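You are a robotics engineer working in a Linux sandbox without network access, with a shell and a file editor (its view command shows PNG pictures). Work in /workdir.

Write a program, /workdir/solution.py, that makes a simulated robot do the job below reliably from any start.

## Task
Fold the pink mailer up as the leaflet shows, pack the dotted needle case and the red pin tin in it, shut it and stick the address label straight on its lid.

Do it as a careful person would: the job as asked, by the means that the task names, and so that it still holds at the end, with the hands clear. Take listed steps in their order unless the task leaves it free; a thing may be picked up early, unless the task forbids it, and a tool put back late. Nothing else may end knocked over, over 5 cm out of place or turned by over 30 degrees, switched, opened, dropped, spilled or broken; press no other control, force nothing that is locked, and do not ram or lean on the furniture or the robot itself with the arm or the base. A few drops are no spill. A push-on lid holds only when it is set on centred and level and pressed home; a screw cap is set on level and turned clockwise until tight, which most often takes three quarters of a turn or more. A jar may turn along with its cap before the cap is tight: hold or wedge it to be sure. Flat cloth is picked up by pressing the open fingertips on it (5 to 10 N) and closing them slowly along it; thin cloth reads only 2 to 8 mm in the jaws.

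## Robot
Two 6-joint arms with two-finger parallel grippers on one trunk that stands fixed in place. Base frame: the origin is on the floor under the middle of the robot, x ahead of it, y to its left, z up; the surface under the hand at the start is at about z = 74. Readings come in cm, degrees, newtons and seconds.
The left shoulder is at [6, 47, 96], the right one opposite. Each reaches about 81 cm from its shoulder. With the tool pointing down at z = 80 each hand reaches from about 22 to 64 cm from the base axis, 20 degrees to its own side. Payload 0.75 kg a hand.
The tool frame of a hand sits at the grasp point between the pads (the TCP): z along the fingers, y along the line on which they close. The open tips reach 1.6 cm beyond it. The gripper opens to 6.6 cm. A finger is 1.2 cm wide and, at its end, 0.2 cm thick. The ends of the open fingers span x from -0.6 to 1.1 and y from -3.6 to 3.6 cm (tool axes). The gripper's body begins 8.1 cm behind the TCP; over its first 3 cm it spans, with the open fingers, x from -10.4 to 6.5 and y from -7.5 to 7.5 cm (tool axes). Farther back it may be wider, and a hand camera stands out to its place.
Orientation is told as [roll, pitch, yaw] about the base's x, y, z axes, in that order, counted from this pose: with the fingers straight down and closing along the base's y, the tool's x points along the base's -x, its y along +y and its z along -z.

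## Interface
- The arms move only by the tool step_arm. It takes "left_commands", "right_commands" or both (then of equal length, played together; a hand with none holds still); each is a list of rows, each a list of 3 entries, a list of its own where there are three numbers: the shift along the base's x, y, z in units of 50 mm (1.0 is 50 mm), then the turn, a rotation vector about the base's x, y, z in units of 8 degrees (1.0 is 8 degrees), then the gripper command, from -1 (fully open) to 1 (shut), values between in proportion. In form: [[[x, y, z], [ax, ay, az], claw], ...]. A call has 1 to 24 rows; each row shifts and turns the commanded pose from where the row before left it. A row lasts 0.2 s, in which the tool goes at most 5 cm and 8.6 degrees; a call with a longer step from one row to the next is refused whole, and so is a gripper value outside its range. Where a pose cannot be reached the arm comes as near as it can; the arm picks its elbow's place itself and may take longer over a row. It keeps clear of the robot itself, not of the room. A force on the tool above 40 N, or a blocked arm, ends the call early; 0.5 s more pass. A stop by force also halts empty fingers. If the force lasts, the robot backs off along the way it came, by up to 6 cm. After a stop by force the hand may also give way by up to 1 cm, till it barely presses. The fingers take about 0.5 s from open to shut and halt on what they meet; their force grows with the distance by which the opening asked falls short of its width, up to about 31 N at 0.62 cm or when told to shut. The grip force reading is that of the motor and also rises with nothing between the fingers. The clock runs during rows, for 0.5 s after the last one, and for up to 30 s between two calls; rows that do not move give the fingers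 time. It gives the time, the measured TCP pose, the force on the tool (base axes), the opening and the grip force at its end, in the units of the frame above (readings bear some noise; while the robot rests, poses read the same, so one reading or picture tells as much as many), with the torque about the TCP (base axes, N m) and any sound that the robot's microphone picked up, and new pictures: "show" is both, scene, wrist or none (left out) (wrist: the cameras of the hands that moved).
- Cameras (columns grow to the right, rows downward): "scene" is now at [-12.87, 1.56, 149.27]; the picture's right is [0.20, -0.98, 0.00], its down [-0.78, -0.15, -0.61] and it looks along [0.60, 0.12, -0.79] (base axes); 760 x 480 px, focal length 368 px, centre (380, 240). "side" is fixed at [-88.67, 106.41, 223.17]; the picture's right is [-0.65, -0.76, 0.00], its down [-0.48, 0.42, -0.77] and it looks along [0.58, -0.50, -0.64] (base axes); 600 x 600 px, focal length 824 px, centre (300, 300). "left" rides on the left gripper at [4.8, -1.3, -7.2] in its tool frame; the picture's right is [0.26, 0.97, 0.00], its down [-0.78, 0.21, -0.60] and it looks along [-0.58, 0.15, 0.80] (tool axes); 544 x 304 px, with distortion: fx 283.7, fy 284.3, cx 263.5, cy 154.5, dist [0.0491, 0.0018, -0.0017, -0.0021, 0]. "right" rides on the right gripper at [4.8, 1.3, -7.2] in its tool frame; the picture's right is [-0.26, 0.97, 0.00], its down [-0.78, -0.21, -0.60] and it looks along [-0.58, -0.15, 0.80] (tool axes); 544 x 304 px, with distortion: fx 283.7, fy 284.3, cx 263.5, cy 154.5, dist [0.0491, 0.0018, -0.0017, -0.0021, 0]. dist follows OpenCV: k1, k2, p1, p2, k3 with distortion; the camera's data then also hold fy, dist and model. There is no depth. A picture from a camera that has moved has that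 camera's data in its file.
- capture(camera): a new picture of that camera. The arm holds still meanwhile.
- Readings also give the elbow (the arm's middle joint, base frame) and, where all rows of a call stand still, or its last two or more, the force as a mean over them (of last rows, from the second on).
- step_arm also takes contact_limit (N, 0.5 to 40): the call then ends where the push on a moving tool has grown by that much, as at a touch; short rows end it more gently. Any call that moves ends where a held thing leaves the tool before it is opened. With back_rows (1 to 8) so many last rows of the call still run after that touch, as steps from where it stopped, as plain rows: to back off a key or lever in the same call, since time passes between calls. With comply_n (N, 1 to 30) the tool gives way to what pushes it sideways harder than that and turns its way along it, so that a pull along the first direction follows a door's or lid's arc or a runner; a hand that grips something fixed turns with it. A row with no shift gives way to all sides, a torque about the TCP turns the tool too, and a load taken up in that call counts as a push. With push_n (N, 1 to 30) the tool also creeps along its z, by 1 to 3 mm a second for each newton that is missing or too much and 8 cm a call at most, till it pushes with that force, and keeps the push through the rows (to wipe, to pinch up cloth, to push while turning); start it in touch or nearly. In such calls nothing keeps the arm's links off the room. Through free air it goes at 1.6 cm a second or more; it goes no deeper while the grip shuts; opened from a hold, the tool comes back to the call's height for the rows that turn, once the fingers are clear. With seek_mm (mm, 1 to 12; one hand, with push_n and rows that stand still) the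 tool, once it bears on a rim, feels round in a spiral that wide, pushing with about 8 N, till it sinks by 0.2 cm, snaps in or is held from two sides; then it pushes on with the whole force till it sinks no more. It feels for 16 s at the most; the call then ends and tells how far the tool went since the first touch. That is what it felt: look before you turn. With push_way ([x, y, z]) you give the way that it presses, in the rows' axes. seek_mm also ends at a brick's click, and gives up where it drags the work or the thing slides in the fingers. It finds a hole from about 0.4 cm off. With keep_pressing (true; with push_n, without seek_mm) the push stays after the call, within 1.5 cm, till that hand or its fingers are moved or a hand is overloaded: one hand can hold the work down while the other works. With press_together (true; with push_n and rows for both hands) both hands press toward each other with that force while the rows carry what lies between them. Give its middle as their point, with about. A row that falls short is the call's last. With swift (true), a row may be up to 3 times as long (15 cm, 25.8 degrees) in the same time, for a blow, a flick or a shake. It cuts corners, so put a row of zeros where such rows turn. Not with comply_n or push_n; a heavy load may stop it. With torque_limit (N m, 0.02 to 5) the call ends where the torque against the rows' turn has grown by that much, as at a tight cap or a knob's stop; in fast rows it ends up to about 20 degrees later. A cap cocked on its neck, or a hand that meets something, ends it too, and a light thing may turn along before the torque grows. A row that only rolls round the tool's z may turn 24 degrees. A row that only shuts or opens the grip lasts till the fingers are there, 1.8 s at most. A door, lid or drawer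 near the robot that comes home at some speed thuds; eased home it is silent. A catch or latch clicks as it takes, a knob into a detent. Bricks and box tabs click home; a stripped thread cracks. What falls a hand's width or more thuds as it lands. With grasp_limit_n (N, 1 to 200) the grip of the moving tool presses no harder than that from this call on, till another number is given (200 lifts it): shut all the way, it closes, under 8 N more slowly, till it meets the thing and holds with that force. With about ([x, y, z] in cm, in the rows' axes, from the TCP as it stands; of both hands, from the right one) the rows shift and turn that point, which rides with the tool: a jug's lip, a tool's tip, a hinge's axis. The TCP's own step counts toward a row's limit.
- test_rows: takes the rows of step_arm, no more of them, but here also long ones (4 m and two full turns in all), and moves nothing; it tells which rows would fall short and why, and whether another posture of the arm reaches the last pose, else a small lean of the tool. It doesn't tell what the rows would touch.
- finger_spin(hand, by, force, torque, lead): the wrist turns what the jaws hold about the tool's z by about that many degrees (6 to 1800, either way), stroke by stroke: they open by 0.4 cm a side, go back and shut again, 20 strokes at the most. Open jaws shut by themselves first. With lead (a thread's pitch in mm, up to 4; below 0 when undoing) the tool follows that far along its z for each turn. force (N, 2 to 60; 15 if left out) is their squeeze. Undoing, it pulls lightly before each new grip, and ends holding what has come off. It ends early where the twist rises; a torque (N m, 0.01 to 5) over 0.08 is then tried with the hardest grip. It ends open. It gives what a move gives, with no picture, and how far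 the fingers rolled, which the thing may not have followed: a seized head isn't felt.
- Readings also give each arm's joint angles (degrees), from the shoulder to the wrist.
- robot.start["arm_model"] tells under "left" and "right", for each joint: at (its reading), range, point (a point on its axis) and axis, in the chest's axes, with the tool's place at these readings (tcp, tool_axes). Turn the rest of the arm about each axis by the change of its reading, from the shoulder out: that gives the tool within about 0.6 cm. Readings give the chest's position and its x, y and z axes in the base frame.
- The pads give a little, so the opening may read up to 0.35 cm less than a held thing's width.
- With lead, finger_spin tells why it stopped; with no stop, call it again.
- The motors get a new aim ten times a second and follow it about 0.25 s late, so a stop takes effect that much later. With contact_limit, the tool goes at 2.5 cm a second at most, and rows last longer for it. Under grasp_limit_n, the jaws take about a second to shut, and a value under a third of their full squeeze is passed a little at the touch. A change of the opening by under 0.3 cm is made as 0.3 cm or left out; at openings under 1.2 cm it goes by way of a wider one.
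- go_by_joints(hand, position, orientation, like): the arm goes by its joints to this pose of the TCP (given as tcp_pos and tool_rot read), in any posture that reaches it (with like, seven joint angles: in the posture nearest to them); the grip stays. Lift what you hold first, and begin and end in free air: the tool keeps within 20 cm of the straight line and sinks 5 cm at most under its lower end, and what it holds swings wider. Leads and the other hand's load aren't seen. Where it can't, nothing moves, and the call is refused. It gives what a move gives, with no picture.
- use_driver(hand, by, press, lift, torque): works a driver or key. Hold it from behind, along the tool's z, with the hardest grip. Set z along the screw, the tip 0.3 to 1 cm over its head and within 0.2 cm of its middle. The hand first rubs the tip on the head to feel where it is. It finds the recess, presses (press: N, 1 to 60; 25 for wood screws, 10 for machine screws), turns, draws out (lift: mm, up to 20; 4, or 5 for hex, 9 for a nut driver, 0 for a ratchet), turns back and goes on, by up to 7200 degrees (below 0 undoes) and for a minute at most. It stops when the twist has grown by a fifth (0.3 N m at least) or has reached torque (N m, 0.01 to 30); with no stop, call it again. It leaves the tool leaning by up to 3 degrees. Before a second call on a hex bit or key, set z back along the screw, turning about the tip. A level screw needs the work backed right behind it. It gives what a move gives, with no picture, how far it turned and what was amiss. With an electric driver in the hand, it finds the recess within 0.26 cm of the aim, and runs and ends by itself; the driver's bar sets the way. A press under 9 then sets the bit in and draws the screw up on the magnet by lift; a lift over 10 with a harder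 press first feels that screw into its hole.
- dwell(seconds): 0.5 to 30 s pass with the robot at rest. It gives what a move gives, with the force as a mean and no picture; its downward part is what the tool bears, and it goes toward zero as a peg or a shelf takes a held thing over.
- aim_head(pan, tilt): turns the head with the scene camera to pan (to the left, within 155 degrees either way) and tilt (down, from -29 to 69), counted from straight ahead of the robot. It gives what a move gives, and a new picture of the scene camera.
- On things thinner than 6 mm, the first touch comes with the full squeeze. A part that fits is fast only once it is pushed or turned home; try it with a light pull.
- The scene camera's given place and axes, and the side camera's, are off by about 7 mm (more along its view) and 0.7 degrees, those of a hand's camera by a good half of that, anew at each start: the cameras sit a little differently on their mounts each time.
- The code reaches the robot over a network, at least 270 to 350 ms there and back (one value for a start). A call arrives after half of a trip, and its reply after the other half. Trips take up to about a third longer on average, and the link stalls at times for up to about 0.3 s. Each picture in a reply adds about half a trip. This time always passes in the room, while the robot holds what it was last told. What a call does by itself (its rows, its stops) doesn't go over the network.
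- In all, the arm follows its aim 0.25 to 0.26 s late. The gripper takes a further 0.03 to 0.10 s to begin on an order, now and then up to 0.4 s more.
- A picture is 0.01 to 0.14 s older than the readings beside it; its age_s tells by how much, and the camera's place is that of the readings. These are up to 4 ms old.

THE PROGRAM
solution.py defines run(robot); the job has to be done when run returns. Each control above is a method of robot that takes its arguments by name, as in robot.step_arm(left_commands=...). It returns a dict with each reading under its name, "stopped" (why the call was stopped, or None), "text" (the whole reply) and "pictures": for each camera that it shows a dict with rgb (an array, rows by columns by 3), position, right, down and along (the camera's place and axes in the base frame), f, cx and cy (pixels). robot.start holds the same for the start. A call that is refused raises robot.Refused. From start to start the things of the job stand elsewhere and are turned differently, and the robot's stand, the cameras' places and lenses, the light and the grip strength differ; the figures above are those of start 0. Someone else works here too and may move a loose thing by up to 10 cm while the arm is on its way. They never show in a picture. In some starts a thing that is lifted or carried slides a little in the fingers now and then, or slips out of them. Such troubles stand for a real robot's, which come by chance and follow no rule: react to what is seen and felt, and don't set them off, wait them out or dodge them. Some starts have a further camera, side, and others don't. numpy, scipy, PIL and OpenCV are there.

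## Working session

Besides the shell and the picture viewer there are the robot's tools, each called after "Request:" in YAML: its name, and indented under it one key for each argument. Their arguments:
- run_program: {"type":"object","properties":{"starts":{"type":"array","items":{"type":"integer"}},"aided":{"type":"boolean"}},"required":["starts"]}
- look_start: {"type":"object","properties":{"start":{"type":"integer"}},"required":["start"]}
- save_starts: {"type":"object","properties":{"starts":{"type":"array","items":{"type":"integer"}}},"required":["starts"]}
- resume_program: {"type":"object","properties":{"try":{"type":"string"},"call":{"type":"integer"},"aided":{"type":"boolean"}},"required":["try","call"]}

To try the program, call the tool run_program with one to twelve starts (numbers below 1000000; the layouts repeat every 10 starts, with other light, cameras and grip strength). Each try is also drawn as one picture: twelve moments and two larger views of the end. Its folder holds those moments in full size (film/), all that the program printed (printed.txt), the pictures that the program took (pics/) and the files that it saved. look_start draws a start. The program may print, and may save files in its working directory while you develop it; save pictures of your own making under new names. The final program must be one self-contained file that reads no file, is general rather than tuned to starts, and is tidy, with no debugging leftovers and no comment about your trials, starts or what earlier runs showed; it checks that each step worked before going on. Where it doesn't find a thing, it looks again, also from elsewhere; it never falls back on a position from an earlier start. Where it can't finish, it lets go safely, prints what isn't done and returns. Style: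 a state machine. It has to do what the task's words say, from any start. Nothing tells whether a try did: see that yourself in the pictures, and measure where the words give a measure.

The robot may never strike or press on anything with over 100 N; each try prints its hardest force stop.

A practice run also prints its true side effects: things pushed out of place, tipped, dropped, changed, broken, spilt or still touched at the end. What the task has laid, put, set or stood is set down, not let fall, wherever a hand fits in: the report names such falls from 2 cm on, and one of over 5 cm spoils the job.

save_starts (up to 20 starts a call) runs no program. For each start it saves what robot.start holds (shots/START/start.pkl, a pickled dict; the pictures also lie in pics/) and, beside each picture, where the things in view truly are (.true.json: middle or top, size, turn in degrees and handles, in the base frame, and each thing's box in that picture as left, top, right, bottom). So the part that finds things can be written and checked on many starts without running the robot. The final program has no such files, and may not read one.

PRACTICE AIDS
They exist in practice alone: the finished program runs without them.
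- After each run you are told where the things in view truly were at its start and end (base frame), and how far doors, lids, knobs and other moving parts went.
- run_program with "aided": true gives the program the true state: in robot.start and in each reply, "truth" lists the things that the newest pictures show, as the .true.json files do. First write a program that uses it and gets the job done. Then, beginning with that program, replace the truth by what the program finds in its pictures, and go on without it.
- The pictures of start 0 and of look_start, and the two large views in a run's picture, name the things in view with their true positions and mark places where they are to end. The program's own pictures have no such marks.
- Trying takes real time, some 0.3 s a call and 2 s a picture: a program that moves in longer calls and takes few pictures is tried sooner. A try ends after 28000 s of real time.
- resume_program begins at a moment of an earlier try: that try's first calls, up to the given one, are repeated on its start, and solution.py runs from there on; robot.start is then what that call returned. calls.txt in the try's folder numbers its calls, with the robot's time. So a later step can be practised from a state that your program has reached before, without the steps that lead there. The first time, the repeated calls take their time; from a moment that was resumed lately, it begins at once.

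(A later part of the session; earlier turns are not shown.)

```bash
cd /workdir; cat dev/model.py dev/base.py dev/e24.py dev/dbg.py
```

```text
# ------------------------------------------------------------------ mailer
# Card coordinates, cm: u along the base's long side, v towards the lid.

SKIN = 0.14                             # half the card's thickness
HALF_U, HALF_V = 8.3, 5.15              # the base, from its middle to the creases
WALL, EAR_U, EAR, LID, TUCK = 5.46, 7.95, 4.72, 9.88, 4.82
RIM_U, INNER_U, FLAP_U, WING_U, WING = 13.85, 14.52, 19.69, 7.25, 4.49


def blank_panels():
    """name: (parent, a point of the crease, the way out from it, outline)."""
    def whole(half):
        return half + [(-u, v) for u, v in half[::-1]]

    def strip(u0, v0, u1, v1):
        return [(u0, -v0), (u1, -v1), (u1, v1), (u0, v0)]

    panels = {
        "base": (None, (0, 0), (0, 1), whole([(8.3, -5.15), (8.3, 5.15)])),
        "front": ("base", (0, -5.15), (0, -1), whole([(7.95, -5.15), (7.95, -10.6), (1.15, -10.6), (0.6, -9.65)])),
        "back": ("base", (0, 5.15), (0, 1), whole([(7.95, 5.15), (7.95, 10.62)])),
        "lid": ("back", (0, 10.62), (0, 1), whole([(7.25, 10.62), (7.25, 20.5)])),
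        "tuck": ("lid", (0, 20.5), (0, 1), whole([(6.72, 20.5), (6.7, 23.58), (6.03, 24.75), (4.9, 25.32)])),
    }
    ear = [(7.95, 5.42), (12.67, 5.42), (12.68, 8.8), (10.17, 10.27), (7.95, 10.4)]
    wing = [(7.25, 10.75), (9.03, 11.47), (10.52, 13.04), (11.73, 15.0), (11.74, 18.27), (7.25, 19.85)]
    for s in (1, -1):
        for kind, parent, u, outline in (
                ("outer", "base", HALF_U, strip(HALF_U, 5.3, RIM_U, 5.3)),
                ("rim", ("outer", s), RIM_U, strip(RIM_U, 4.9, INNER_U, 4.87)),
                ("inner", ("rim", s), INNER_U, strip(INNER_U, 4.87, FLAP_U, 4.58)),
                ("front ear", "front", EAR_U, [(u, -v) for u, v in ear]),
                ("back ear", "back", EAR_U, ear),
                ("wing", "lid", WING_U, wing)):
            panels[kind, s] = (parent, (s * u, 0), (s, 0), [(s * a, b) for a, b in outline])
    return panels


PANELS = blank_panels()
NAMES = list(PANELS)
CREASES = NAMES[1:]


def inside_outline(outline, point):
    return cv2.pointPolygonTest(np.float32(outline), (float(point[0]), float(point[1])), False) > 0


def edge_samples():
    """Points along all panel edges: panel, place, outward normal, and if it is a cut."""
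    rows = []
    for k, name in enumerate(NAMES):
        outline = np.array(PANELS[name][3], float)
        kin = [p[3] for other, p in PANELS.items() if name == p[0] or other == PANELS[name][0]]
        for a, b in zip(outline, np.roll(outline, -1, axis=0)):
            length = np.linalg.norm(b - a)
            normal = vec(b[1] - a[1], a[0] - b[0]) / length
            normal *= -1 if inside_outline(outline, (a + b) / 2 + 0.05 * normal) else 1
            for along in np.linspace(0.3, length - 0.3, int(length / 0.45)) if length > 1 else ():
                point = a + (b - a) * along / length
                rows.append((k, *point, 0, *normal, 0, not any(inside_outline(o, point + 0.05 * normal) for o in kin)))
    rows = np.array(rows, float)
    return rows[:, 0].astype(int), rows[:, 1:4], rows[:, 4:7], rows[:, 7] > 0


def panel_chart():
    """Which panel lies at each point of the flat blank, 20 cells to the cm."""
    chart = np.full((760, 840), -1, np.int16)
    for k, name in enumerate(NAMES):
        cv2.fillPoly(chart, [np.round((np.array(PANELS[name][3]) + (21, 12)) * 20).astype(np.int32)], k)
    return chart


EDGE_PANEL, EDGE_POINT, EDGE_NORMAL, EDGE_CUT = edge_samples()
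CHART = panel_chart()
RIMS = {name: np.concatenate([np.linspace((*a, 0), (*b, 0), 5) for a, b in zip(outline, outline[1:] + outline[:1])])
        for name, (_, _, _, outline) in PANELS.items()}


class Mailer:
    """The mailer in one shape: place and yaw of its base, and its crease angles."""

    def __init__(self, place, yaw, angles):
        self.place, self.yaw, self.angle = np.array(place, float), float(yaw), dict(zip(CREASES, angles))
        self.R = turn(Z * yaw)
        self.u, self.v = self.R[:, 0], self.R[:, 1]
        self.frames, self.hinges, self.chains = {"base": (self.R, self.place)}, {}, {"base": []}
        for name in CREASES:
            parent, point, out, _ = PANELS[name]
            (R, t), point, axis = self.frames[parent], vec(*point, 0), np.cross(vec(*out, 0), Z)
            Q = turn(axis * self.angle[name])
            self.frames[name] = R @ Q, t + R @ (point - Q @ point)
            self.hinges[name] = R @ point + t, R @ axis
            self.chains[name] = self.chains[parent] + [name]

    def bent(self, angles):
        return Mailer(self.place, self.yaw, [angles.get(name, self.angle[name]) for name in CREASES])

    def at(self, u, v, z=0.0, panel="base"):
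        """Where a point given in card coordinates is."""
        R, t = self.frames[panel]
        return R @ vec(u, v, z) + t

    def way(self, u, v, z):
        """A direction given in the base's axes."""
        return self.R @ vec(u, v, z)

    def local(self, point):
        return (point - self.place) @ self.R

    def edges(self):
        """Edge samples in the room: place, outward normal, normal of the face."""
        R = np.array([self.frames[name][0] for name in NAMES])[EDGE_PANEL]
        t = np.array([self.frames[name][1] for name in NAMES])[EDGE_PANEL]
        return np.einsum("nij,nj->ni", R, EDGE_POINT) + t, np.einsum("nij,nj->ni", R, EDGE_NORMAL), R[:, :, 2]

    def cast(self, origin, rays):
        """How far along each ray the first panel lies (inf for none), and which it is."""
        depth, panel = np.full(rays.shape[:-1], np.inf), np.full(rays.shape[:-1], -1)
        for k, name in enumerate(NAMES):
            R, t = self.frames[name]
            start, way = (origin - t) @ R, rays @ R
            far = (np.copysign(SKIN, start[2]) - start[2]) / np.where(np.abs(way[..., 2]) < 1e-6, 1e-6, way[..., 2])
            column = np.clip((start[0] + far * way[..., 0] + 21) * 20 + 0.5, 0, 839).astype(int)
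            row = np.clip((start[1] + far * way[..., 1] + 12) * 20 + 0.5, 0, 759).astype(int)
            hit = (CHART[row, column] == k) & (far > 0) & (far < depth)
            depth[hit], panel[hit] = far[hit], k
        return depth, panel

# --------------------------------------------------------------------- job

class Failed(Exception):
    """A step did not work and cannot be mended."""


def leaning(up, x):
    """Tool axes for a hand that stands along `up` from its fingertips."""
    return aim(-np.asarray(up, float), x)


def gaze(arm, target, R, distance):
    """Where the fingertips go for the hand camera to have the target between them."""
    return target - distance * R @ vec(-0.45, 0.13 * arm.side, 0.88)


class Base(Body):
    def __init__(self, robot):
        super().__init__(robot)
        self.belief = Belief(self.arms)
        self.blocks = [(vec(-30, -70, 70), vec(18, 70, 83.3))]

    @property
    def box(self):
        return self.belief.box

    def report(self, *words):
        pass

    def view(self, name):
        """The newest picture of a camera, taken now if the last move gave none."""
        picture = self.reply.get("pictures", {}).get(name)
        if picture is None:
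            picture = self.robot.capture(camera=name)["pictures"][name]
        view = View(name, picture, {arm.name: arm for arm in self.arms}.get(name))
        view.correct(self.belief.state)
        return view

    def rest_pose(self, arm):
        return vec(33, 27 * arm.side, 97), leaning(Z, -X)

    def travel(self, poses, grip=None, **options):
        """Takes hands to {arm: (tip, R)} on straight lines and lets them settle."""
        paths = {arm: arm.swing_to(*pose) + [Way(rows=1)] for arm, pose in poses.items()}
        for ways in paths.values():
            ways[0].grip = grip
        return self.move(paths, step=4.5, swing=8, **options)

    def survey(self):
        self.travel({arm: self.rest_pose(arm) for arm in self.arms}, OPEN)
        self.note(self.robot.aim_head(pan=0, tilt=52))
        print("head", self.belief.search(self.view("scene")), self.belief.state[POSE])

    def calibrate(self):
        place = self.box.place
        for lean, x, out in ((vec(0, 0.5, 1), -X, 4), (vec(-0.1, 0.1, 1), Y, 13), (vec(0.1, 0.2, 1), X, 11),
                             (vec(0.35, 0.6, 1), Y, 6), (vec(-0.3, -0.1, 1), -X, 12)):
            poses = {}
            for arm in self.arms:
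                mirror = vec(1, arm.side, 1)
                R = leaning(lean * mirror, x * mirror)
                tip = gaze(arm, place + (2, out * arm.side, 0), R, 14)
                poses[arm] = vec(tip[0], arm.side * max(arm.side * tip[1], 12 + arm.side * place[1]), max(tip[2], 86)), R
            self.travel(poses, show="wrist")
            self.report("calibrate", [round(self.belief.observe([self.view(arm.name)], reach=60), 2) for arm in self.arms])
LAB={0:(40.8,-29.2),1:(44.5,-31.7),2:(36.1,-26.8),3:(36.9,-27),4:(36.9,-32.4),5:(47.1,-37.9),6:(36.5,-32.8),7:(40.8,-32.6),8:(41.8,-37.1),9:(46.9,-28)}
def dry_main(robot): main(robot,which(robot))
def main(robot,n=None):
    j=Job(robot); dry='DRY' in globals(); stage=restore(j)
    if stage is None:
        j.n=n=which(robot.r) if n is None else n; lx,ly=LAB[n%10]; j.blocks.append((vec(lx-1.5,ly-6,70),vec(lx+10.5,ly+6,82.4)))
        j.survey(); j.calibrate(); stage=0
    n=j.n; lx,ly=LAB[n%10]; ear=('back ear',-1)
    def need(ok,what):
        if not ok: raise Failed(what)
    def raised(name): return j.box.angle[name]+(j.box.angle['rim',name[1]] if name[0]=='inner' else 0)>11
    def place():
        for k in range(4):
            b=j.box; goal=vec(35.5 if n%10 not in(5,9) else 37,max(ly+32,-2 if n%10==5 else -9),b.place[2])
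            name,aside=(ear,7.1) if j.lift_plan(j.left,ear,7.1)[0]>3.6 else (('inner',-1),0)
            if not raised(name) and not j.lift_edge(j.left,name,aside) and not dry: j.look(); continue
            ok=j.take_flap(name,aside) or dry; b=j.box
            if ok:
                j.travel({j.right:j.rest_pose(j.right)})
                j.drag(j.left,[(b.place+(goal-b.place)*min(1.6*k,1),b.yaw+(-90-b.yaw)*k) for k in np.linspace(0,1,6)[1:]])
            j.grip(j.left,jaws(4.5)); j.leave(j.left); j.look({name:(43 if name==ear else 22,8),**({} if name==ear else {('outer',-1):(8,6)})},1.5,5)
            if ok and name==ear: return
        need(0,'place')
    def lifts():
        for k in range(3):
            todo=[t for t in ((j.right,'front',3.2),(j.right,('inner',1),0),(j.left,('inner',-1),0)) if not raised(t[1])]
            if not todo: return
            for arm,name,aside in todo:
                ok=j.lift_edge(arm,name,aside)
                if dry: j.belief.state[CREASE[name]]=17
                elif not ok: break
                if name!='front': j.travel({arm:j.look_pose(1 if arm is j.right else -1)})
            j.look()
        need(0,'lifts')
    def front(): j.bend_front(142); j.look({'front':(78,8),('front ear',1):(0,6),('front ear',-1):(0,6)}); need(j.box.angle['front']>70,'front')
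    def back(): j.bend_back(162); j.look({'back':(79,8),ear:(3,10),('back ear',1):(-3,4),'lid':(-3,6),'front':(None,5)},1.5,6); need(j.box.angle['back']>70,'back')
    def ears(s):
        j.bend_ears(s,[('back ear',s),('front ear',s)]); j.look({'back':(None,4),'front':(None,4),('wing',s):(0,4)})
        need(min(j.box.angle['back ear',s],j.box.angle['front ear',s])>55,'ears')
    def side(s):
        j.raise_side(s); j.roll_side(s); j.look({('outer',s):(90,8),('rim',s):(90,6),('inner',s):(90,8),('back ear',s):(90,2),('front ear',s):(90,2),'back':(None,4),'front':(None,4)},1.5,5)
        need(min(j.box.angle['outer',s],j.box.angle['inner',s],j.box.angle['rim',s])>75,'side')
    steps=[place,lifts,front,back,lambda:ears(-1),lambda:ears(1),lambda:side(-1),lambda:side(1)]
    for k in range(stage,len(steps)):
        print('## stage',k); steps[k](); save(j,k+1)
ARM_MODEL={'left': {'at': [42.39, 14.3, 0.0, 82.33, 0.0, 84.36, 42.16], 'range': [[-175.0, 175.0], [-104.0, 70.0], [0.0, 0.0], [2.0, 178.0], [-175.0, 175.0], [-105.0, 126.0], [-175.0, 175.0]], 'point': [[6.0, 47.0, -4.8], [6.0, 47.0, 0.0], [6.0, 47.0, 0.0], [15.73, 38.11, 27.6], [30.41, 24.72, 25.29], [37.74, 18.02, 24.14], [37.61, 18.15, 13.66]], 'axis': [[0.0, 0.0, -1.0], [0.6742, 0.7386, 0.0], [0.0, 0.0, 0.0], [0.6742, 0.7386, 0.0], [-0.7336, 0.6697, 0.1155], [0.6742, 0.7386, 0.0], [0.0128, -0.0117, 0.9999]], 'slides': [False, False, False, False, False, False, False], 'tcp': [37.49, 18.26, 4.16], 'tool_axes': [[-0.9999, 0.0032, 0.0121], [0.0033, 0.9999, 0.0116], [-0.012, 0.0117, -0.9999]]}, 'right': {'at': [51.75, 15.18, 0.0, 77.61, 0.17, 88.13, 51.47], 'range': [[-175.0, 175.0], [-104.0, 70.0], [0.0, 0.0], [2.0, 178.0], [-175.0, 175.0], [-105.0, 126.0], [-175.0, 175.0]], 'point': [[6.0, -47.0, -4.81], [6.0, -47.0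, 0.0], [6.0, -47.0, 0.0], [14.42, -36.32, 27.39], [26.79, -20.63, 26.42], [32.97, -12.79, 25.93], [32.84, -12.9, 15.46]], 'axis': [[0.0, 0.0, 1.0], [-0.7853, 0.6191, 0.0], [0.0, 0.0, 0.0], [-0.7853, 0.6191, 0.0], [0.6184, 0.7844, -0.0487], [-0.7852, 0.6192, 0.003], [-0.0123, -0.0108, -0.9999]], 'slides': [False, False, False, False, False, False, False], 'tcp': [32.73, -13.0, 5.96], 'tool_axes': [[-0.9999, -0.0038, 0.0116], [-0.004, 0.9999, -0.0107], [-0.0115, -0.0108, -0.9999]]}}
import time,pickle
np.set_printoptions(precision=2,suppress=True,linewidth=200)
LOG=[];T={}
KNOWN={'t','taken','chest position','chest axes','head pan, tilt'}|{h+'_'+k for h in HANDS for k in ['tcp_pos','tool_rot','force','wrist_torque','gripper_width','gripper_force','joint angles','elbow']}
class Spy:
    def __init__(s,r): s.r=r; s.start=dict(r.start); print('model' if 'arm_model' in s.start else 'nomodel',end=' '); s.start.setdefault('arm_model',ARM_MODEL); s.Refused=r.Refused; s.log('start',r.start,{})
    def log(s,n,r,k):
        T['now']=set()
        for t in r.get('truth') or []: T[t['name']]=t; T['now'].add(t['name'])
        LOG.append({a:(v if a!='pictures' else {c:{a:b for a,b in p.items() if a!='rgb'} for c,p in v.items()}) for a,v in r.items()}); LOG[-1].update(real=time.time(),call=n,args=k)
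        for l in r['text'].split('\n'):
            if l.split(':')[0] in KNOWN or any(w in l for w in('joints allow','mean force','still pressing','changed by as much','stops so far')): continue
            print('   !',len(LOG)-1,l[:200])
        return r
    def __getattr__(s,n): return lambda **k:s.log(n,getattr(s.r,n)(**k),k)
def tstate():
    if 'pink mailer' not in T: return ''
    m=T['pink mailer']; ab=lambda n:''.join(w[0] for w in n.split()[2:]).upper()
    return f"M{m['centre']}{m['yaw']:.0f}/{m['tilt']} "+' '.join(f"{ab(n)}={T[n]['now']:.0f}" for n in sorted(T['now']) if 'now' in T[n] and abs(T[n]['now'])>1.5)
def tframe():
    m=T['pink mailer']; c=vec(*m['centre']); c[2]=74.9; y=m['yaw']
    return c,vec(cos(y),sin(y),0),vec(-sin(y),cos(y),0)
def run(robot):
    import sys,traceback
    old=sys.stdout; sys.stdout=open('out.txt','w'); t0=time.time()
    try: main(Spy(robot))
    except Exception as e: print('EXC',repr(e),[(f.name,f.lineno) for f in traceback.extract_tb(e.__traceback__)[1:]])
    finally:
        print('real',round(time.time()-t0)); sys.stdout.close(); sys.stdout=old
        pickle.dump(LOG,open('log.pkl','wb'))
class Job(Folder):
    def report(self,*w):
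        print(*w, '|',tstate()) if T else print(*w)
        if w[0]=='look':
            b=self.box; print('     n',len(LOG)-1,'t',round(self.reply['t']),b.place,round(b.yaw,1),{short(n):round(a) for n,a in b.angle.items() if abs(a)>2})
def short(n): return n if isinstance(n,str) else 'LR'[n[1]>0]+''.join(w[0] for w in n[0].split())
OFFSET=[0]
def save(j,stage):
    if 'DRY' in globals(): return
    last=max(i for i,r in enumerate(LOG) if r['call']!='capture')
    extra={k:v for k,v in vars(j).items() if k not in('robot','left','right','arms','reply','belief')}
    pickle.dump(dict(t=j.reply['t'],tip=j.reply['left_tcp_pos'],stage=stage,call=last+OFFSET[0],state=j.belief.state,cover=j.belief.cover,arms=[dict(vars(a)) for a in j.arms],extra=extra),open(f'ck{stage}_{last+OFFSET[0]}.pkl','wb'))
def restore(j):
    import base64,zlib
    if 'DRY' in globals() or j.reply['t']<1: return None
    c=min(pickle.loads(zlib.decompress(base64.b64decode(CK))),key=lambda c:abs(c['t']-j.reply['t'])+np.abs(np.subtract(c['tip'],j.reply['left_tcp_pos'])).sum())
    j.belief.state,j.belief.cover=c['state'],c['cover']; vars(j).update(c['extra']); OFFSET[0]=c['call']
    for a,v in zip(j.arms,c['arms']): vars(a).update(v)
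    print('restored',c['stage'],c['call'],c['t'],j.reply['t']); return c['stage']
```

```bash
cd /workdir; cat dev/sight.py dev/room.py; cat dev/mk.sh dev/o.sh dev/lg.py dev/plan.py
```

```text
# ------------------------------------------------------------------- sight

# What the open fingers cover in the left hand's picture; the right is its mirror image.
FINGER_MASK = ([(-20, 50), (186, 52), (186, 112), (82, 310), (-20, 310)],
               [(334, 142), (352, 96), (550, 190), (550, 310), (366, 310)])

# Parts of the state that the pictures correct.
JOINT = {"left": np.arange(0, 6), "right": np.arange(12, 18)}
MOUNT = {"left": np.arange(6, 12), "right": np.arange(18, 24), "scene": np.arange(24, 30)}
SHAKE = {"left": np.arange(30, 36), "right": np.arange(36, 42), "scene": np.arange(42, 48)}
POSE, ANGLES = np.arange(48, 52), 52 + np.arange(len(CREASES))
CREASE = dict(zip(CREASES, ANGLES))
FITS = 0.72                             # share of the mailer's edges that a picture must confirm


def pinkness(rgb):
    """High on pink card; about zero on grey, white, wood and strong red."""
    r, g, b = cv2.GaussianBlur(np.float32(rgb), (0, 0), 0.9).transpose(2, 0, 1)
    return np.clip(r - g - 1.5 * np.clip(g - b - 0.06 * r, 0, None) - 4 * np.clip(0.52 * r - g, 0, None), 0, None)


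def lookup(image, pixels):
    flat = np.float32(pixels).reshape(-1, 2)
    return ndimage.map_coordinates(image, flat.T[::-1], order=1, mode="nearest").reshape(pixels.shape[:-1])


class View:
    """A picture, with the camera's pose as read and as corrected."""

    def __init__(self, name, picture, arm=None):
        self.name, self.arm, self.rgb = name, arm, np.asarray(picture["rgb"])
        self.focal = vec(picture["f"], picture.get("fy", picture["f"]))
        self.middle = vec(picture["cx"], picture["cy"])
        self.dist = np.array(picture.get("dist", np.zeros(5)), float)
        self.size = vec(*self.rgb.shape[1::-1])
        self.place = vec(*picture["position"])
        self.R = orthonormal([picture["right"], picture["down"], picture["along"]]).T
        self.q = None if arm is None else arm.q.copy()
        tip, R = (np.zeros(3), np.eye(3)) if arm is None else arm.forward(self.q)[:2]
        self.mount = (self.place - tip) @ R, R.T @ self.R
        self.clear = np.zeros(self.rgb.shape[:2], np.float32)
        self.clear[3:-3, 3:-3] = 1
        for outline in FINGER_MASK if arm else ():
            mirrored = [(x if arm.side > 0 else 530 - x, y) for x, y in outline]
            cv2.fillPoly(self.clear, [np.int32([(-50 if x < 0 else 600 if x > 530 else x, y) for x, y in mirrored])], 0)
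        pink = pinkness(self.rgb)
        strong = pink[pink > 24]
        self.pink = np.clip(pink / (np.median(strong) if strong.size > 500 else 50), 0, 1.3)
        self.cell = 4 if arm else 2
        self.card = cv2.resize((2 * np.clip(2 * self.pink - 0.4, 0, 1) - 1) * self.clear,
                               tuple(np.int32(self.size // self.cell)), interpolation=cv2.INTER_AREA)

    def correct(self, state):
        """Puts the camera where the state says that it truly was."""
        if self.arm is None:
            self.tip, self.tool = np.zeros(3), np.eye(3)
        else:
            self.tip, self.tool, self.jacobian = self.arm.forward(self.q + state[JOINT[self.name]])
        error = state[MOUNT[self.name]] + state[SHAKE[self.name]]
        self.place = self.tip + self.tool @ (self.mount[0] + error[:3])
        self.R = self.tool @ turn(error[3:]) @ self.mount[1]

    def project(self, points):
        seen = (points - self.place) @ self.R
        x, y = np.moveaxis(seen[..., :2] / np.maximum(seen[..., 2:], 1e-2), -1, 0)
        k1, k2, p1, p2, _ = self.dist
        r2 = np.minimum(x * x + y * y, 4)
        k = 1 + r2 * (k1 + r2 * k2)
        return np.stack([x * k + 2 * p1 * x * y + p2 * (r2 + 2 * x * x),
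                         y * k + 2 * p2 * x * y + p1 * (r2 + 2 * y * y)], -1) * self.focal + self.middle

    def rays(self, pixels):
        plain = (np.asarray(pixels, float) - self.middle) / self.focal
        plain = cv2.undistortPoints(plain.reshape(-1, 1, 2), np.eye(3), self.dist).reshape(plain.shape)
        rays = np.concatenate([plain, np.ones_like(plain[..., :1])], -1) @ self.R.T
        return rays / np.linalg.norm(rays, axis=-1, keepdims=True)

    def on_plane(self, pixels, height):
        rays = self.rays(pixels)
        return self.place + rays * (height - self.place[2]) / np.minimum(rays[..., 2:], -1e-3)

    def outline(self, box, panels=None):
        """The mailer's edges that should show: samples, places, pixels and normals in the picture."""
        points, out, face = box.edges()
        index = np.arange(len(points)) if panels is None else np.flatnonzero(np.isin(EDGE_PANEL, panels))
        points, out, face = points[index], out[index], face[index]
        sight = points - self.place
        sight /= np.linalg.norm(sight, axis=1, keepdims=True)
        facing = (face * sight).sum(1)
        points = points - SKIN * np.sign(facing)[:, None] * face + 0.1 * ~EDGE_CUT[index, None] * out
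        pixels = self.project(points)
        along = self.project(points + 0.05 * np.cross(face, out)) - pixels
        normals = along[:, ::-1] * (1, -1) / (np.linalg.norm(along, axis=1, keepdims=True) + 1e-9)
        normals *= np.sign(((self.project(points + 0.05 * out) - pixels) * normals).sum(1))[:, None]
        good = (lookup(self.clear, pixels) > 0.9) & (np.abs(facing) > 0.2) & ((points - self.place) @ self.R[:, 2] > 4)
        if not good.any():
            return index[good], points[good], pixels[good], normals[good]
        index, points, pixels, normals, out, sight = (a[good] for a in (index, points, pixels, normals, out, sight))
        _, panel = box.cast(self.place, self.rays(pixels + np.multiply.outer([-2.5, 3], normals)))
        band = EDGE_CUT[index] & ((out * sight).sum(1) < -0.3) & (self.arm is not None)
        good = (panel[0] == EDGE_PANEL[index]) & ((panel[1] < 0) | band)
        return index[good], points[good], pixels[good], normals[good]

    def steps(self, pixels, normals, shifts):
        """By how much the pink falls off across each edge, at these shifts along its normal."""
        at = pixels[:, None] + normals[:, None] * np.asarray(shifts, float)[:, None]
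        before, after = (lookup(self.pink, at + normals[:, None] * d) for d in (-1.25, 1.25))
        return (before - after) * (before > 0.3) * (lookup(self.clear, at) > 0.9)

    def agreement(self, box, panels=None):
        """Of the edges that should show: how many do, and how many there are."""
        _, _, pixels, normals = self.outline(box, panels)
        return int((self.steps(pixels, normals, (-2, -1, 0, 1, 2)).max(1) > 0.15).sum()), len(pixels)

    def silhouette(self, box, names=NAMES):
        image = np.zeros_like(self.card)
        for name in names:
            R, t = box.frames[name]
            points = RIMS[name] @ R.T + t
            points = points[(points - self.place) @ self.R[:, 2] > 1]
            if len(points) > 2:
                pixels = np.clip((self.project(points) + 0.5) / self.cell - 0.5, -2000, 2000)
                cv2.fillPoly(image, [np.int32(pixels * 8)], 1, shift=3)
        return image

    def match(self, box, reach):
        """The shift in pixels, up to reach, at which the mailer covers the pink best, and its score."""
        shape, pad = self.silhouette(box), int(reach / self.cell)
        ring = cv2.dilate(shape, np.ones((9, 9))) - shape
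        score = cv2.matchTemplate(np.pad(self.card, pad), shape - ring, cv2.TM_CCORR) / max((shape + ring).sum(), 1)
        row, column = np.unravel_index(score.argmax(), score.shape)
        return vec(column - pad, row - pad) * self.cell, float(score.max())


class Belief:
    """Kalman filter over the arms' and cameras' errors and the mailer's pose and creases."""

    def __init__(self, arms):
        self.arms = arms
        self.state = np.zeros(ANGLES[-1] + 1)
        self.state[POSE] = 36, 0, 75, -90
        sigma = np.full(len(self.state), 0.3)
        for hand in HANDS:
            sigma[JOINT[hand]], sigma[MOUNT[hand]] = (1, 1, 1, 2.5, 2.5, 2.5), (0.4, 0.3, 0.4, 0.4, 0.4, 0.4)
        sigma[MOUNT["scene"]], sigma[POSE] = (0.7, 0.7, 0.9, 0.6, 0.6, 0.6), (3, 3, 0.5, 5)
        self.cover = np.diag(sigma ** 2)

    def copy(self):
        twin = Belief(self.arms)
        twin.state, twin.cover = self.state.copy(), self.cover.copy()
        return twin

    @staticmethod
    def shape(state):
        return Mailer(state[POSE[:3]], state[POSE[3]], state[ANGLES])

    @property
    def box(self):
        return self.shape(self.state)

    def assume(self, index, value, sigma):
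        self.state[index] = value
        self.cover[index, :] = self.cover[:, index] = 0
        self.cover[index, index] = np.square(sigma)

    def expect(self, angles):
        """Takes creases to stand at {name: (angle, doubt)}; an angle of None stays as it is."""
        for name, (angle, doubt) in angles.items():
            self.assume(CREASE[name], self.state[CREASE[name]] if angle is None else angle, doubt)

    def loosen(self, shift, twist):
        """The mailer may have moved by about this much."""
        self.cover[POSE, POSE] += np.square([shift, shift, 0, twist])

    def sigma(self, name):
        return float(np.sqrt(self.cover[CREASE[name], CREASE[name]]))

    def slopes(self, view, box, index, points, normals):
        """How far each part of the state moves each edge in the picture."""
        pixels = view.project(points)
        slope = np.stack([((view.project(points + 0.01 * e) - pixels) * normals).sum(1) for e in np.eye(3)], 1) / 0.01
        H = np.zeros((len(points), len(self.state)))

        def torque(about):
            return np.radians(np.cross(points - about, slope))

        H[:, MOUNT[view.name]] = H[:, SHAKE[view.name]] = -np.hstack([slope @ view.tool, torque(view.place) @ view.tool])
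        if view.arm is not None:
            H[:, JOINT[view.name]] = -np.hstack([slope, torque(view.tip)]) @ view.jacobian
        H[:, POSE] = np.column_stack([slope, torque(box.place) @ Z])
        for name, (point, axis) in box.hinges.items():
            carried = np.array([name in box.chains[other] for other in NAMES])[EDGE_PANEL[index]]
            H[:, CREASE[name]] = carried * (torque(point) @ axis)
        return H

    def misses(self, view, box, reach):
        """How far each edge lies from the nearest step in the picture, and the slopes of those that have one."""
        index, points, pixels, normals = view.outline(box)
        shifts = np.arange(-reach, reach + 0.1, 0.5)
        steps = view.steps(pixels, normals, shifts)
        peak = (steps >= np.roll(steps, 1, 1)) & (steps > np.roll(steps, -1, 1)) & (steps > 0.13)
        peak[:, [0, -1]] = False
        found = peak.any(1)
        best = (peak * np.minimum(steps, 0.45) / (1 + (shifts / reach) ** 2)).argmax(1)[found]
        a, b, c = (steps[found][np.arange(len(best)), best + d] for d in (-1, 0, 1))
        return (shifts[best] + 0.25 * (a - c) / (a - 2 * b + c - 1e-9),
                self.slopes(view, box, index[found], points[found], normals[found]))

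    def fit(self, views, state, reaches):
        """Pulls the state onto the edges in the pictures; gives it with its covariance."""
        total = prior = np.linalg.inv(self.cover)
        for reach in reaches:
            parts, box = [], self.shape(state)
            for view in views:
                view.correct(state)
                parts.append(self.misses(view, box, reach if view.arm else 0.5 * reach + 0.5))
            miss, H = (np.concatenate(part) for part in zip(*parts))
            step = np.zeros(len(state))
            for width in (reach, reach / 2, reach / 3, reach / 4):
                weight = 1 / (1 + ((miss - H @ step) / max(width, 1)) ** 2) ** 2 / (1 + reach / 4) ** 2
                total = prior + H.T @ (weight[:, None] * H)
                step = np.linalg.solve(total, H.T @ (weight * miss) + prior @ (self.state - state))
            state = state + step
        for view in views:
            view.correct(state)
        return state, np.linalg.inv(total)

    def matched(self, views, twist, reach):
        """The likeliest state in which the mailer, turned by twist, covers the pink in the pictures."""
        state = self.state.copy()
        state[POSE[3]] += twist
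        for reach in (reach, 16):
            box, H, shifts = self.shape(state), [], []
            for view in views:
                view.correct(state)
                index, points, _, _ = view.outline(box)
                if len(index) > 12:
                    H += [self.slopes(view, box, index, points, np.tile(e, (len(index), 1))).mean(0) for e in np.eye(2)]
                    shifts += list(view.match(box, reach)[0])
            if H:
                H = np.array(H)
                state += self.cover @ H.T @ np.linalg.solve(H @ self.cover @ H.T + 16 * np.eye(len(H)), shifts)
        return state

    def sweep(self, views, box, name):
        """The angle of one crease at which its panels fit the pictures best."""
        moving = [other for other in NAMES if name in box.chains[other]]
        panels = [NAMES.index(other) for other in moving]
        spare = [view.card * (1 - view.silhouette(box, set(NAMES) - set(moving))) for view in views]

        def score(angle):
            bent, total = box.bent({name: angle}), 0.0
            for view, pink in zip(views, spare):
                _, _, pixels, normals = view.outline(bent, panels)
                total += (np.clip(view.steps(pixels, normals, (-2, 0, 2)).max(1) / 0.3, 0, 1) - 0.35).sum()
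                total += 0.1 * (view.silhouette(bent, moving) * pink).sum()
            return total - min(((angle - self.state[CREASE[name]]) / max(self.sigma(name), 4)) ** 2, 9)

        rough = max(np.r_[np.arange(-42 if "ear" in name[0] else 0, 121, 6.0), box.angle[name]], key=score)
        return max(rough + np.arange(-4.0, 5, 2), key=score)

    @staticmethod
    def agreement(views, box, panels=None):
        return np.sum([view.agreement(box, panels) for view in views], axis=0)

    def settle(self, views, state):
        """Fits the pictures from a rough state, seeking out creases that are in doubt; gives the share that agrees."""
        state = self.fit(views, state, (18, 12, 8, 5))[0]
        for name in CREASES:
            box = self.shape(state)
            agree, count = self.agreement(views, box, [NAMES.index(name)])
            if agree < 0.5 * count - 2 or (self.sigma(name) > 4 and agree < 0.7 * count + 2):
                state[CREASE[name]] = angle = self.sweep(views, box, name)
                if abs(angle - self.state[CREASE[name]]) > 2 * self.sigma(name):
                    self.assume(CREASE[name], angle, 5)
        self.state, self.cover = self.fit(views, state, (7, 5, 4, 3, 3))
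        agree, count = self.agreement(views, self.box)
        return agree / max(count, 40)

    def observe(self, views, twists=(0,), reach=50):
        """Takes in pictures of the mailer, if they fit it; gives the share of its edges that agree."""
        for view in views:
            self.assume(SHAKE[view.name], 0, (0.06, 0.06, 0.06, 0.1, 0.1, 0.1) if view.arm else 0.02)
        best, share = self, 0.0
        for twist in twists:
            trial = self.copy()
            found = trial.settle(views, trial.matched(views, twist, reach))
            if found > share:
                best, share = trial, found
            if share > 0.88:
                break
        if share > FITS:
            self.state, self.cover = best.state, best.cover
            for arm in self.arms:
                arm.offset = self.state[JOINT[arm.name]]
        return share

    def search(self, view, span=180):
        """Finds the mailer, in the shape that it is taken to have, anywhere in the head's picture."""
        view.correct(self.state)
        state = self.state.copy()
        for span, step in ((span, 10), (9, 3)):
            tries = []
            for yaw in state[POSE[3]] + np.arange(-span, span, step):
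                box = Mailer(state[POSE[:3]], yaw, state[ANGLES])
                shift, score = view.match(box, 120)
                tries.append((score, yaw, *view.on_plane(view.project(box.place) + shift, box.place[2])[:2]))
            _, yaw, x, y = max(tries)
            state[POSE[[0, 1, 3]]] = x, y, wrap(yaw)
        self.assume(POSE[[0, 1, 3]], state[POSE[[0, 1, 3]]], (2, 2, 5))
        return self.observe([view], reach=12)

# --------------------------------------------------------------- clearance

def hull(tip, R, width=GAPE):
    """Points on a hand that stands at this pose."""
    points = [(x, side * (width / 2 + 0.2 * back), back) for side in (-1, 1) for back in range(0, 10, 2)
              for x in (-0.6 - 0.35 * back, 0.6 + 0.15 * back)]
    points += [(x, y, back) for x in (-3, 2.3) for y in np.linspace(-7.5, 7.5, 9) for back in (9.7, 12)]
    points += [(x, y, back) for y in (-2.3, 0, 2.3) for x, back in (
        (4, 8.3), (6.2, 8.3), (6.2, 10.3), (-6, 13), (-8.7, 11.5), (-10.6, 12.3), (-9.7, 14.5), (-6, 15.5))]
    points += [(x, y, back) for x in (-3, 3) for y in (-3, 3) for back in range(14, 27, 3)]
    return tip + (np.array(points) * (1, 1, -1)) @ R.T


def gap(points, others):
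    return float(np.sqrt(((points[:, None] - others) ** 2).sum(-1).min()))


def ease(arm, tip, R):
    """Degrees by which a pose keeps the joints off their ends and the wrist off straight."""
    q, miss = arm.posture(tip, R)
    return float(min(np.abs(q[:, None] - arm.limits).min(), abs(q[4])) - 20 * miss)


def clearance(points, blocks):
    """Least distance of these points from boxes given as (low corner, high corner)."""
    return min(float(np.linalg.norm(np.maximum(np.maximum(low - points, points - high), 0), axis=1).min())
               for low, high in blocks)
#!/bin/bash
cd /workdir; python3 dev/build.py geo.py arm.py room.py model.py sight.py base.py fold.py dbg.py "$@"
#!/bin/bash
# newest run's outputs; G=regex of lines to drop
n=$(ls runs | tail -1 | cut -d_ -f1); for d in runs/${1:-$n}_*; do echo "== $d"; sed -e 's/np.float64//g; s/, 75\.[01]\]/]/; s/  */ /g; s/\[ /[/g' $d/out.txt | grep -v "^calibrate\|^ File\|^ *\^\|^Traceback${G:+\|$G}" | cut -c1-${W:-200}; done; date
import pickle,sys,numpy as np
np.set_printoptions(precision=2,suppress=True,linewidth=220)
L=pickle.load(open(f'/workdir/runs/{sys.argv[1]}/log.pkl','rb'))
a,b=map(int,sys.argv[2].split(':')); hs=[h for h in('left','right') if len(sys.argv)<4 or h[0] in sys.argv[3]]
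for i,r in list(enumerate(L))[a:b]:
    if 't' not in r or 'left_tcp_pos' not in r: print(i,r['call']); continue
    print(i,round(r['t'],1),*[f"{h[0]}{np.array(r[h+'_tcp_pos'])}F{np.array(r[h+'_force']).round().astype(int)}w{r[h+'_gripper_width']}/{r[h+'_gripper_force']}" for h in hs],r['stopped'] or '')
# offline attitude search helpers
import sys; sys.argv=sys.argv[:1]+['']+sys.argv[1:]; ARGS=sys.argv[2:]; sys.argv=sys.argv[:2]
src=open('/workdir/dev/dry.py').read().split('class Dry:')[0]; exec(src)
START=pickle.load(open('/workdir/shots/7/start.pkl','rb')); ARM={-1:Arm('left',START),1:Arm('right',START)}
def stance(box,s,out,ahead,roll):
    return leaning(box.way(s*np.tan(np.radians(out)),-np.tan(np.radians(ahead)),1),box.way(-s*sin(roll),cos(roll),0))
def mk(x,y,ang,yaw=-90): return Mailer((x,y,75.04),yaw,[ang.get(n,0) for n in CREASES])
HULL={}
def pts(s,tip,R,w):
    k=(s,round(w,1))
    if k not in HULL: HULL[k]=dense(w,-s)
    p,K=HULL[k]; return tip+p@R.T,K,-p[:,2]
def score(s,seq,other=None,work=(),face=24.5,free=3.1,places=((35.5,4.5),(36.5,-3)),detail=False):
    """seq: [(shape at origin 35.5,0, tip, R, width)]"""
    w={}
    def low(k,v): w[k]=min(w.get(k,99),float(v))
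    tree=cKDTree(other) if other is not None else None; wk=[NAMES.index(n) for n in work]; rest=[i for i in range(len(NAMES)) if i not in wk]
    for i,(box,tip,R,wd) in enumerate(seq):
        P,K,d=pts(s,tip,R,wd); D=to_panels(box,P)
        m=D[rest][:,d>.4]+np.maximum(0,1.2-.4*d[d>.4]); a,b=np.unravel_index(m.argmin(),m.shape); low(f'{K[d>.4][b]}-{NAMES[rest[a]]}',m.min())
        if wk: low('work',(D[wk][:,d>free]).min()+.6)
        low('table',P[d>3,2].min()-75)
        if s>0: low('feeder',to_box(P,vec(30,-60,0),vec(60,-face,82.4)).min()-.3)
        low('plate',to_box(P,vec(-20,-60,70),vec(18,60,83.3)).min()-.3)
        if tree: low('hands',tree.query(P)[0].min()-.5)
    arm=ARM[s]
    for x,y in places:
        sh=vec(x-35.5,y,0); q=None
        for box,tip,R,wd in seq:
            q,miss=arm.posture(tip+sh,R) if q is None else arm.solve(tip+sh,R,q)
            low("q5",q[4]/22-min(miss,3)); low("limit",np.abs(q[:,None]-arm.limits).min()/10-min(miss,3))
    v=np.array(list(w.values())); sc=-np.log(np.exp(-3*np.minimum(v,3)).sum())/3
    return (sc,{k:round(x,1) for k,x in sorted(w.items(),key=lambda kv:kv[1])[:6]}) if detail else sc
def climb(f,x0,step,n=250,seed=0):
    rng=np.random.default_rng(seed); x=np.array(x0,float); best=f(x); step=np.array(step,float)
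    for k in range(n):
        y=x+step*rng.normal(size=len(x))*(rng.random(len(x))<.45)*(1-.8*k/n); v=f(y)
        if v>best: x,best=y,v
    return x,best
```

```bash
cd /workdir; ls runs | tail -8; ls runs/034*; cat runs/034*/out.txt | cut -c1-260; ls runs/034*/film runs/034*/pics
```

```text
030_start7
031_start1
031_start6
031_start7
032_start6
032_start7
033_start6
034_start6
calls.txt
film
film.png
log.pkl
out.txt
pics
printed.txt
solution.py
model restored 4 71 247.1 247.1
## stage 4
   press [ 0.    0.   -9.23] [-6.8 -8.1 25.5] | M[36.0, -1.8, 75.0]-85/0 BW=76 FW=81 LBE=4 LIW=16 RBE=-4 RFE=-11
   ear [ 0.12 -0.4   0.01] [ 3.2 -1.5 -1.4] | M[36.0, -1.8, 75.0]-85/0 BW=76 FW=81 LBE=72 LFE=-9 LIW=16 RFE=-11
   ear [-0.04 -0.2  -0.07] [-2.5  2.4  1.5] | M[36.0, -1.8, 75.0]-85/0 BW=73 FW=81 LBE=126 LFE=-9 RBE=-4 RFE=-11
   ear [-0.29  0.   -0.  ] [-5.8  9.2  5.2] | M[36.1, -1.7, 75.0]-85/0 BW=73 FW=94 LBE=66 LFE=45 LIW=16 RBE=-4 RFE=-11
   ! 9 stopped in row 4 (left hand): the force on the tool passed its limit at 45 N (the readings are from after the stop); the commanded pose is now the measured one
EXC Stopped('stopped in row 4 (left hand): the force on the tool passed its limit at 45 N (the readings are from after the stop); the commanded pose is now the measured one') [('main', 1306), ('<lambda>', 1304), ('ears', 1299), ('bend_ears', 1149), ('go', 301)
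real 68
runs/034_start6/film:
00_245s.png
01_245s.png
02_260s.png
03_260s.png
04_260s.png
05_260s.png
06_275s.png
07_275s.png
08_275s.png
09_275s.png
10_276s.png
11_276s.png

runs/034_start6/pics:
101_left.json
101_left.png
101_right.json
101_right.png
```

View /workdir/runs/034_start6/film.png

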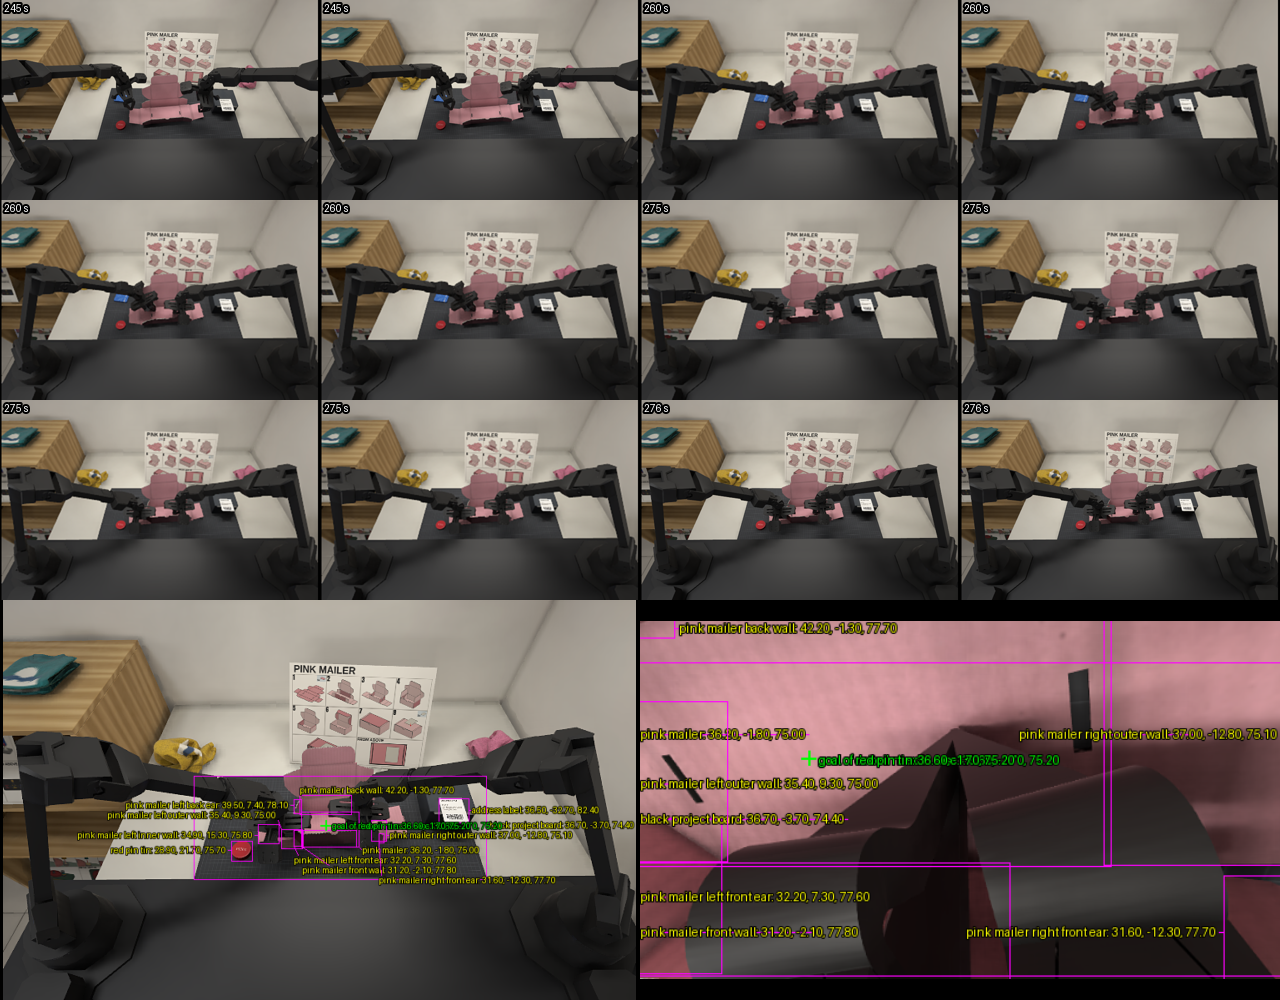

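```bash
cd /workdir; cat runs/032_start6/out.txt | cut -c1-220 | tail -42; ls runs/032_start6/pics | tail -30; cat runs/034_start6/printed.txt | tail -5
```

```text
look 1.0 | M[34.7, -0.5, 75.1]-92/0 LBE=42 LIW=16 RIW=16
     n 52 t 179 [35.04 -0.67 75.18] -91.6 {'front': 22, 'Ri': 17, 'Li': 17, 'Lbe': 42}
## stage 2
   front [ 0.19  0.69 -0.1 ] [-3.5  2.9  0.1] | M[34.8, -0.6, 75.0]-92/0 FW=95 LBE=42 LIW=16
   front [ 0.55  0.62 -0.16] [-6.6 -5.3 11.6] | M[34.8, -0.6, 75.0]-92/0 FW=147 LBE=42 LFE=-28 RFE=-28
look 0.99 | M[34.8, -0.6, 75.1]-92/0 LBE=42 LFE=-11 LIW=16 RFE=-11 RIW=16
     n 61 t 210 [35.09 -0.71 75.19] -91.5 {'front': 82, 'Ri': 17, 'Li': 18, 'Lfe': -10, 'Lbe': 42}
## stage 3
  pinch 0.2 | M[34.3, -0.3, 75.0]-96/0 BW=5 LBE=42 LFE=-11 LIW=16 RFE=-11 RIW=16
   roll [-0.04  0.13 -0.14] [0.72 2.21 0.55] [ 2.7 -0.4 -1.4] 0.2 | M[33.5, 0.2, 75.4]-100/4 BW=80 LBE=10 LFE=-11 LIW=16 RIW=16
   roll [ 0.41 -0.03  0.6 ] [0.07 2.   0.96] [ 4.  -4.9 18.1] 0.33 | M[32.3, -0.4, 76.2]-99/6 BW=144 LBE=-30 LFE=-9 LIW=18 LOW=5 RBE=-16 RIW=16
look 1.0 | M[36.0, -1.8, 75.1]-85/0 LBE=4 LFE=-9 LIW=16 RFE=-11 RIW=16
     n 71 t 247 [36.26 -2.   75.19] -85.1 {'front': 82, 'back': 77, 'lid': -3, 'Ri': 17, 'Rbe': -4, 'Li': 18, 'Lfe': -10, 'Lbe': 4}
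## stage 4
   ear [ 0.17 -0.39  0.04] [ 1.5 -1.1 -2.4] | M[36.0, -1.8, 75.0]-85/0 BW=78 FW=81 LBE=72 LFE=-9 LIW=16 RFE=-11
   ear [-0.15  0.48  0.02] [-1.7  2.7  1. ] | M[36.0, -1.8, 75.0]-85/0 BW=67 FW=81 LBE=135 LFE=-9 RBE=-4 RFE=-11
   ear [ 0.11 -0.03  0.03] [-2.5  3.1  0.8] | M[36.0, -1.8, 75.0]-85/0 BW=68 FW=92 LBE=70 LFE=55 LIW=16 RBE=-4 RFE=-11
   ear [ 0.62 -1.04 -0.06] [-0.2  3.9  2.2] | M[36.0, -1.8, 75.0]-85/0 BW=68 FW=73 LBE=70 LFE=150 RBE=-4 RFE=-11
look 1.0 | M[36.0, -1.8, 75.0]-85/0 LBE=70 LFE=78 LIW=16 RFE=-11 RIW=16
     n 82 t 283 [36.25 -2.   75.18] -85.1 {'front': 73, 'back': 69, 'lid': -4, 'Ri': 17, 'Rbe': -4, 'Li': 18, 'Lfe': 78, 'Lbe': 70}
## stage 5
   ear [-0.2  -0.33 -0.3 ] [ 2.5  0.9 -3.1] | M[36.0, -1.8, 75.0]-85/0 BW=76 FW=73 LBE=70 LFE=78 RBE=66 RIW=16
   ear [-0.06  0.34 -0.02] [-2.1 -2.8  1. ] | M[36.0, -1.8, 75.0]-85/0 BW=65 FW=73 LBE=70 LFE=78 RBE=137
   ear [-0.18 -0.03 -0.12] [-2.4 -3.   0. ] | M[36.0, -1.8, 75.0]-85/0 BW=66 FW=89 LBE=70 LFE=78 RBE=72 RFE=56 RIW=16
   ear [-0.64 -0.84 -0.52] [-1.6 -2.4  1.9] | M[36.0, -1.8, 75.0]-85/0 BW=66 FW=71 LBE=70 LFE=78 RBE=72 RFE=152
look 0.98 | M[36.0, -1.8, 75.0]-85/0 LBE=70 LFE=78 LIW=16 RBE=72 RFE=80 RIW=16
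     n 93 t 318 [36.25 -1.92 75.17] -85.0 {'front': 70, 'back': 67, 'lid': -4, 'Ri': 17, 'Rfe': 79, 'Rbe': 71, 'Li': 18, 'Lfe': 78, 'Lbe': 70}
## stage 6
   raise [0.06 0.05 0.08] [ 0.9  1.3 -3.2] | M[36.0, -1.8, 75.0]-85/0 BW=66 FW=70 LBE=70 LFE=78 LIW=30 LOW=15 LWT=9 RBE=72 RFE=80
   raise [ 0.09  0.   -0.28] [-1.5  3.9  1.3] | M[36.0, -1.8, 75.0]-85/0 BW=66 FW=70 LBE=87 LFE=87 LIW=32 LOW=85 LWT=10 RBE=72 RFE=80
   over [-0.02 -0.16 -0.31] [-1.3  3.2  0.6] 4.97 | M[35.9, -1.8, 75.0]-85/0 BW=65 FW=70 LBE=80 LFE=81 LIW=19 LOW=71 LWT=2 RBE=72 RFE=80
   over [-0.61  0.   -0.83] [-2.7  3.3  1.1] 5.1 | M[35.9, -1.9, 75.0]-85/0 BW=65 FW=70 LBE=79 LFE=80 LIW=17 LOW=69 RBE=72 RFE=80
   over [-0.71  0.27 -0.53] [-1.8  3.9  2.5] 3.65 | M[35.9, -1.9, 75.0]-85/0 BW=65 FW=70 LBE=80 LFE=81 LIW=17 LOW=70 RBE=72 RFE=80
   over [0.47 0.15 0.45] [0.4 0.6 5.2] 1.57 | M[36.0, -4.9, 75.0]-81/0 LBE=74 LFE=78 LIW=19 LOW=61 LWT=6 RBE=72 RFE=80
   squeezed 1.4 | M[36.0, -4.8, 75.0]-81/0 LBE=76 LFE=78 LIW=18 LOW=63 LWT=6 RBE=72 RFE=80
   pressed 1.35 [ 2.5 -3.4 15.6] | M[36.0, -4.8, 75.1]-81/0 LBE=75 LFE=78 LIW=17 LOW=62 LWT=10 RBE=72 RFE=80
look 0.76 | M[35.2, -6.0, 75.0]-76/0 LBE=70 LIW=18 LOW=40 RBE=71 RFE=80 RIW=16
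     n 110 t 359 [35.54 -6.04 75.16] -76.0 {'front': 70, 'back': 68, 'lid': -3, 'Ri': 17, 'Rfe': 79, 'Rbe': 71, 'Lo': 92, 'Lr': 90, 'Li': 90, 'Lfe': 90, 'Lbe': 90}
## stage 7
   ! 111 stopped in row 15 (right hand): the force on the tool passed its limit at 40 N (the readings are from after the stop); the commanded pose is now the measured one
EXC Stopped('stopped in row 15 (right hand): the force on the tool passed its limit at 40 N (the readings are from after the stop); the commanded pose is now the measured one') [('main', 1293), ('<lambda>', 1291), ('side
real 977
086_left.json
086_left.png
086_right.json
086_right.png
099_left.json
099_left.png
099_right.json
099_right.png
112_left.json
112_left.png
112_right.json
112_right.png
125_left.json
125_left.png
125_right.json
125_right.png
133_scene.json
133_scene.png
134_scene.json
134_scene.png
135_scene.json
135_scene.png
140_left.json
140_left.png
140_scene.json
140_scene.png
143_left.json
143_left.png
143_right.json
143_right.png
```

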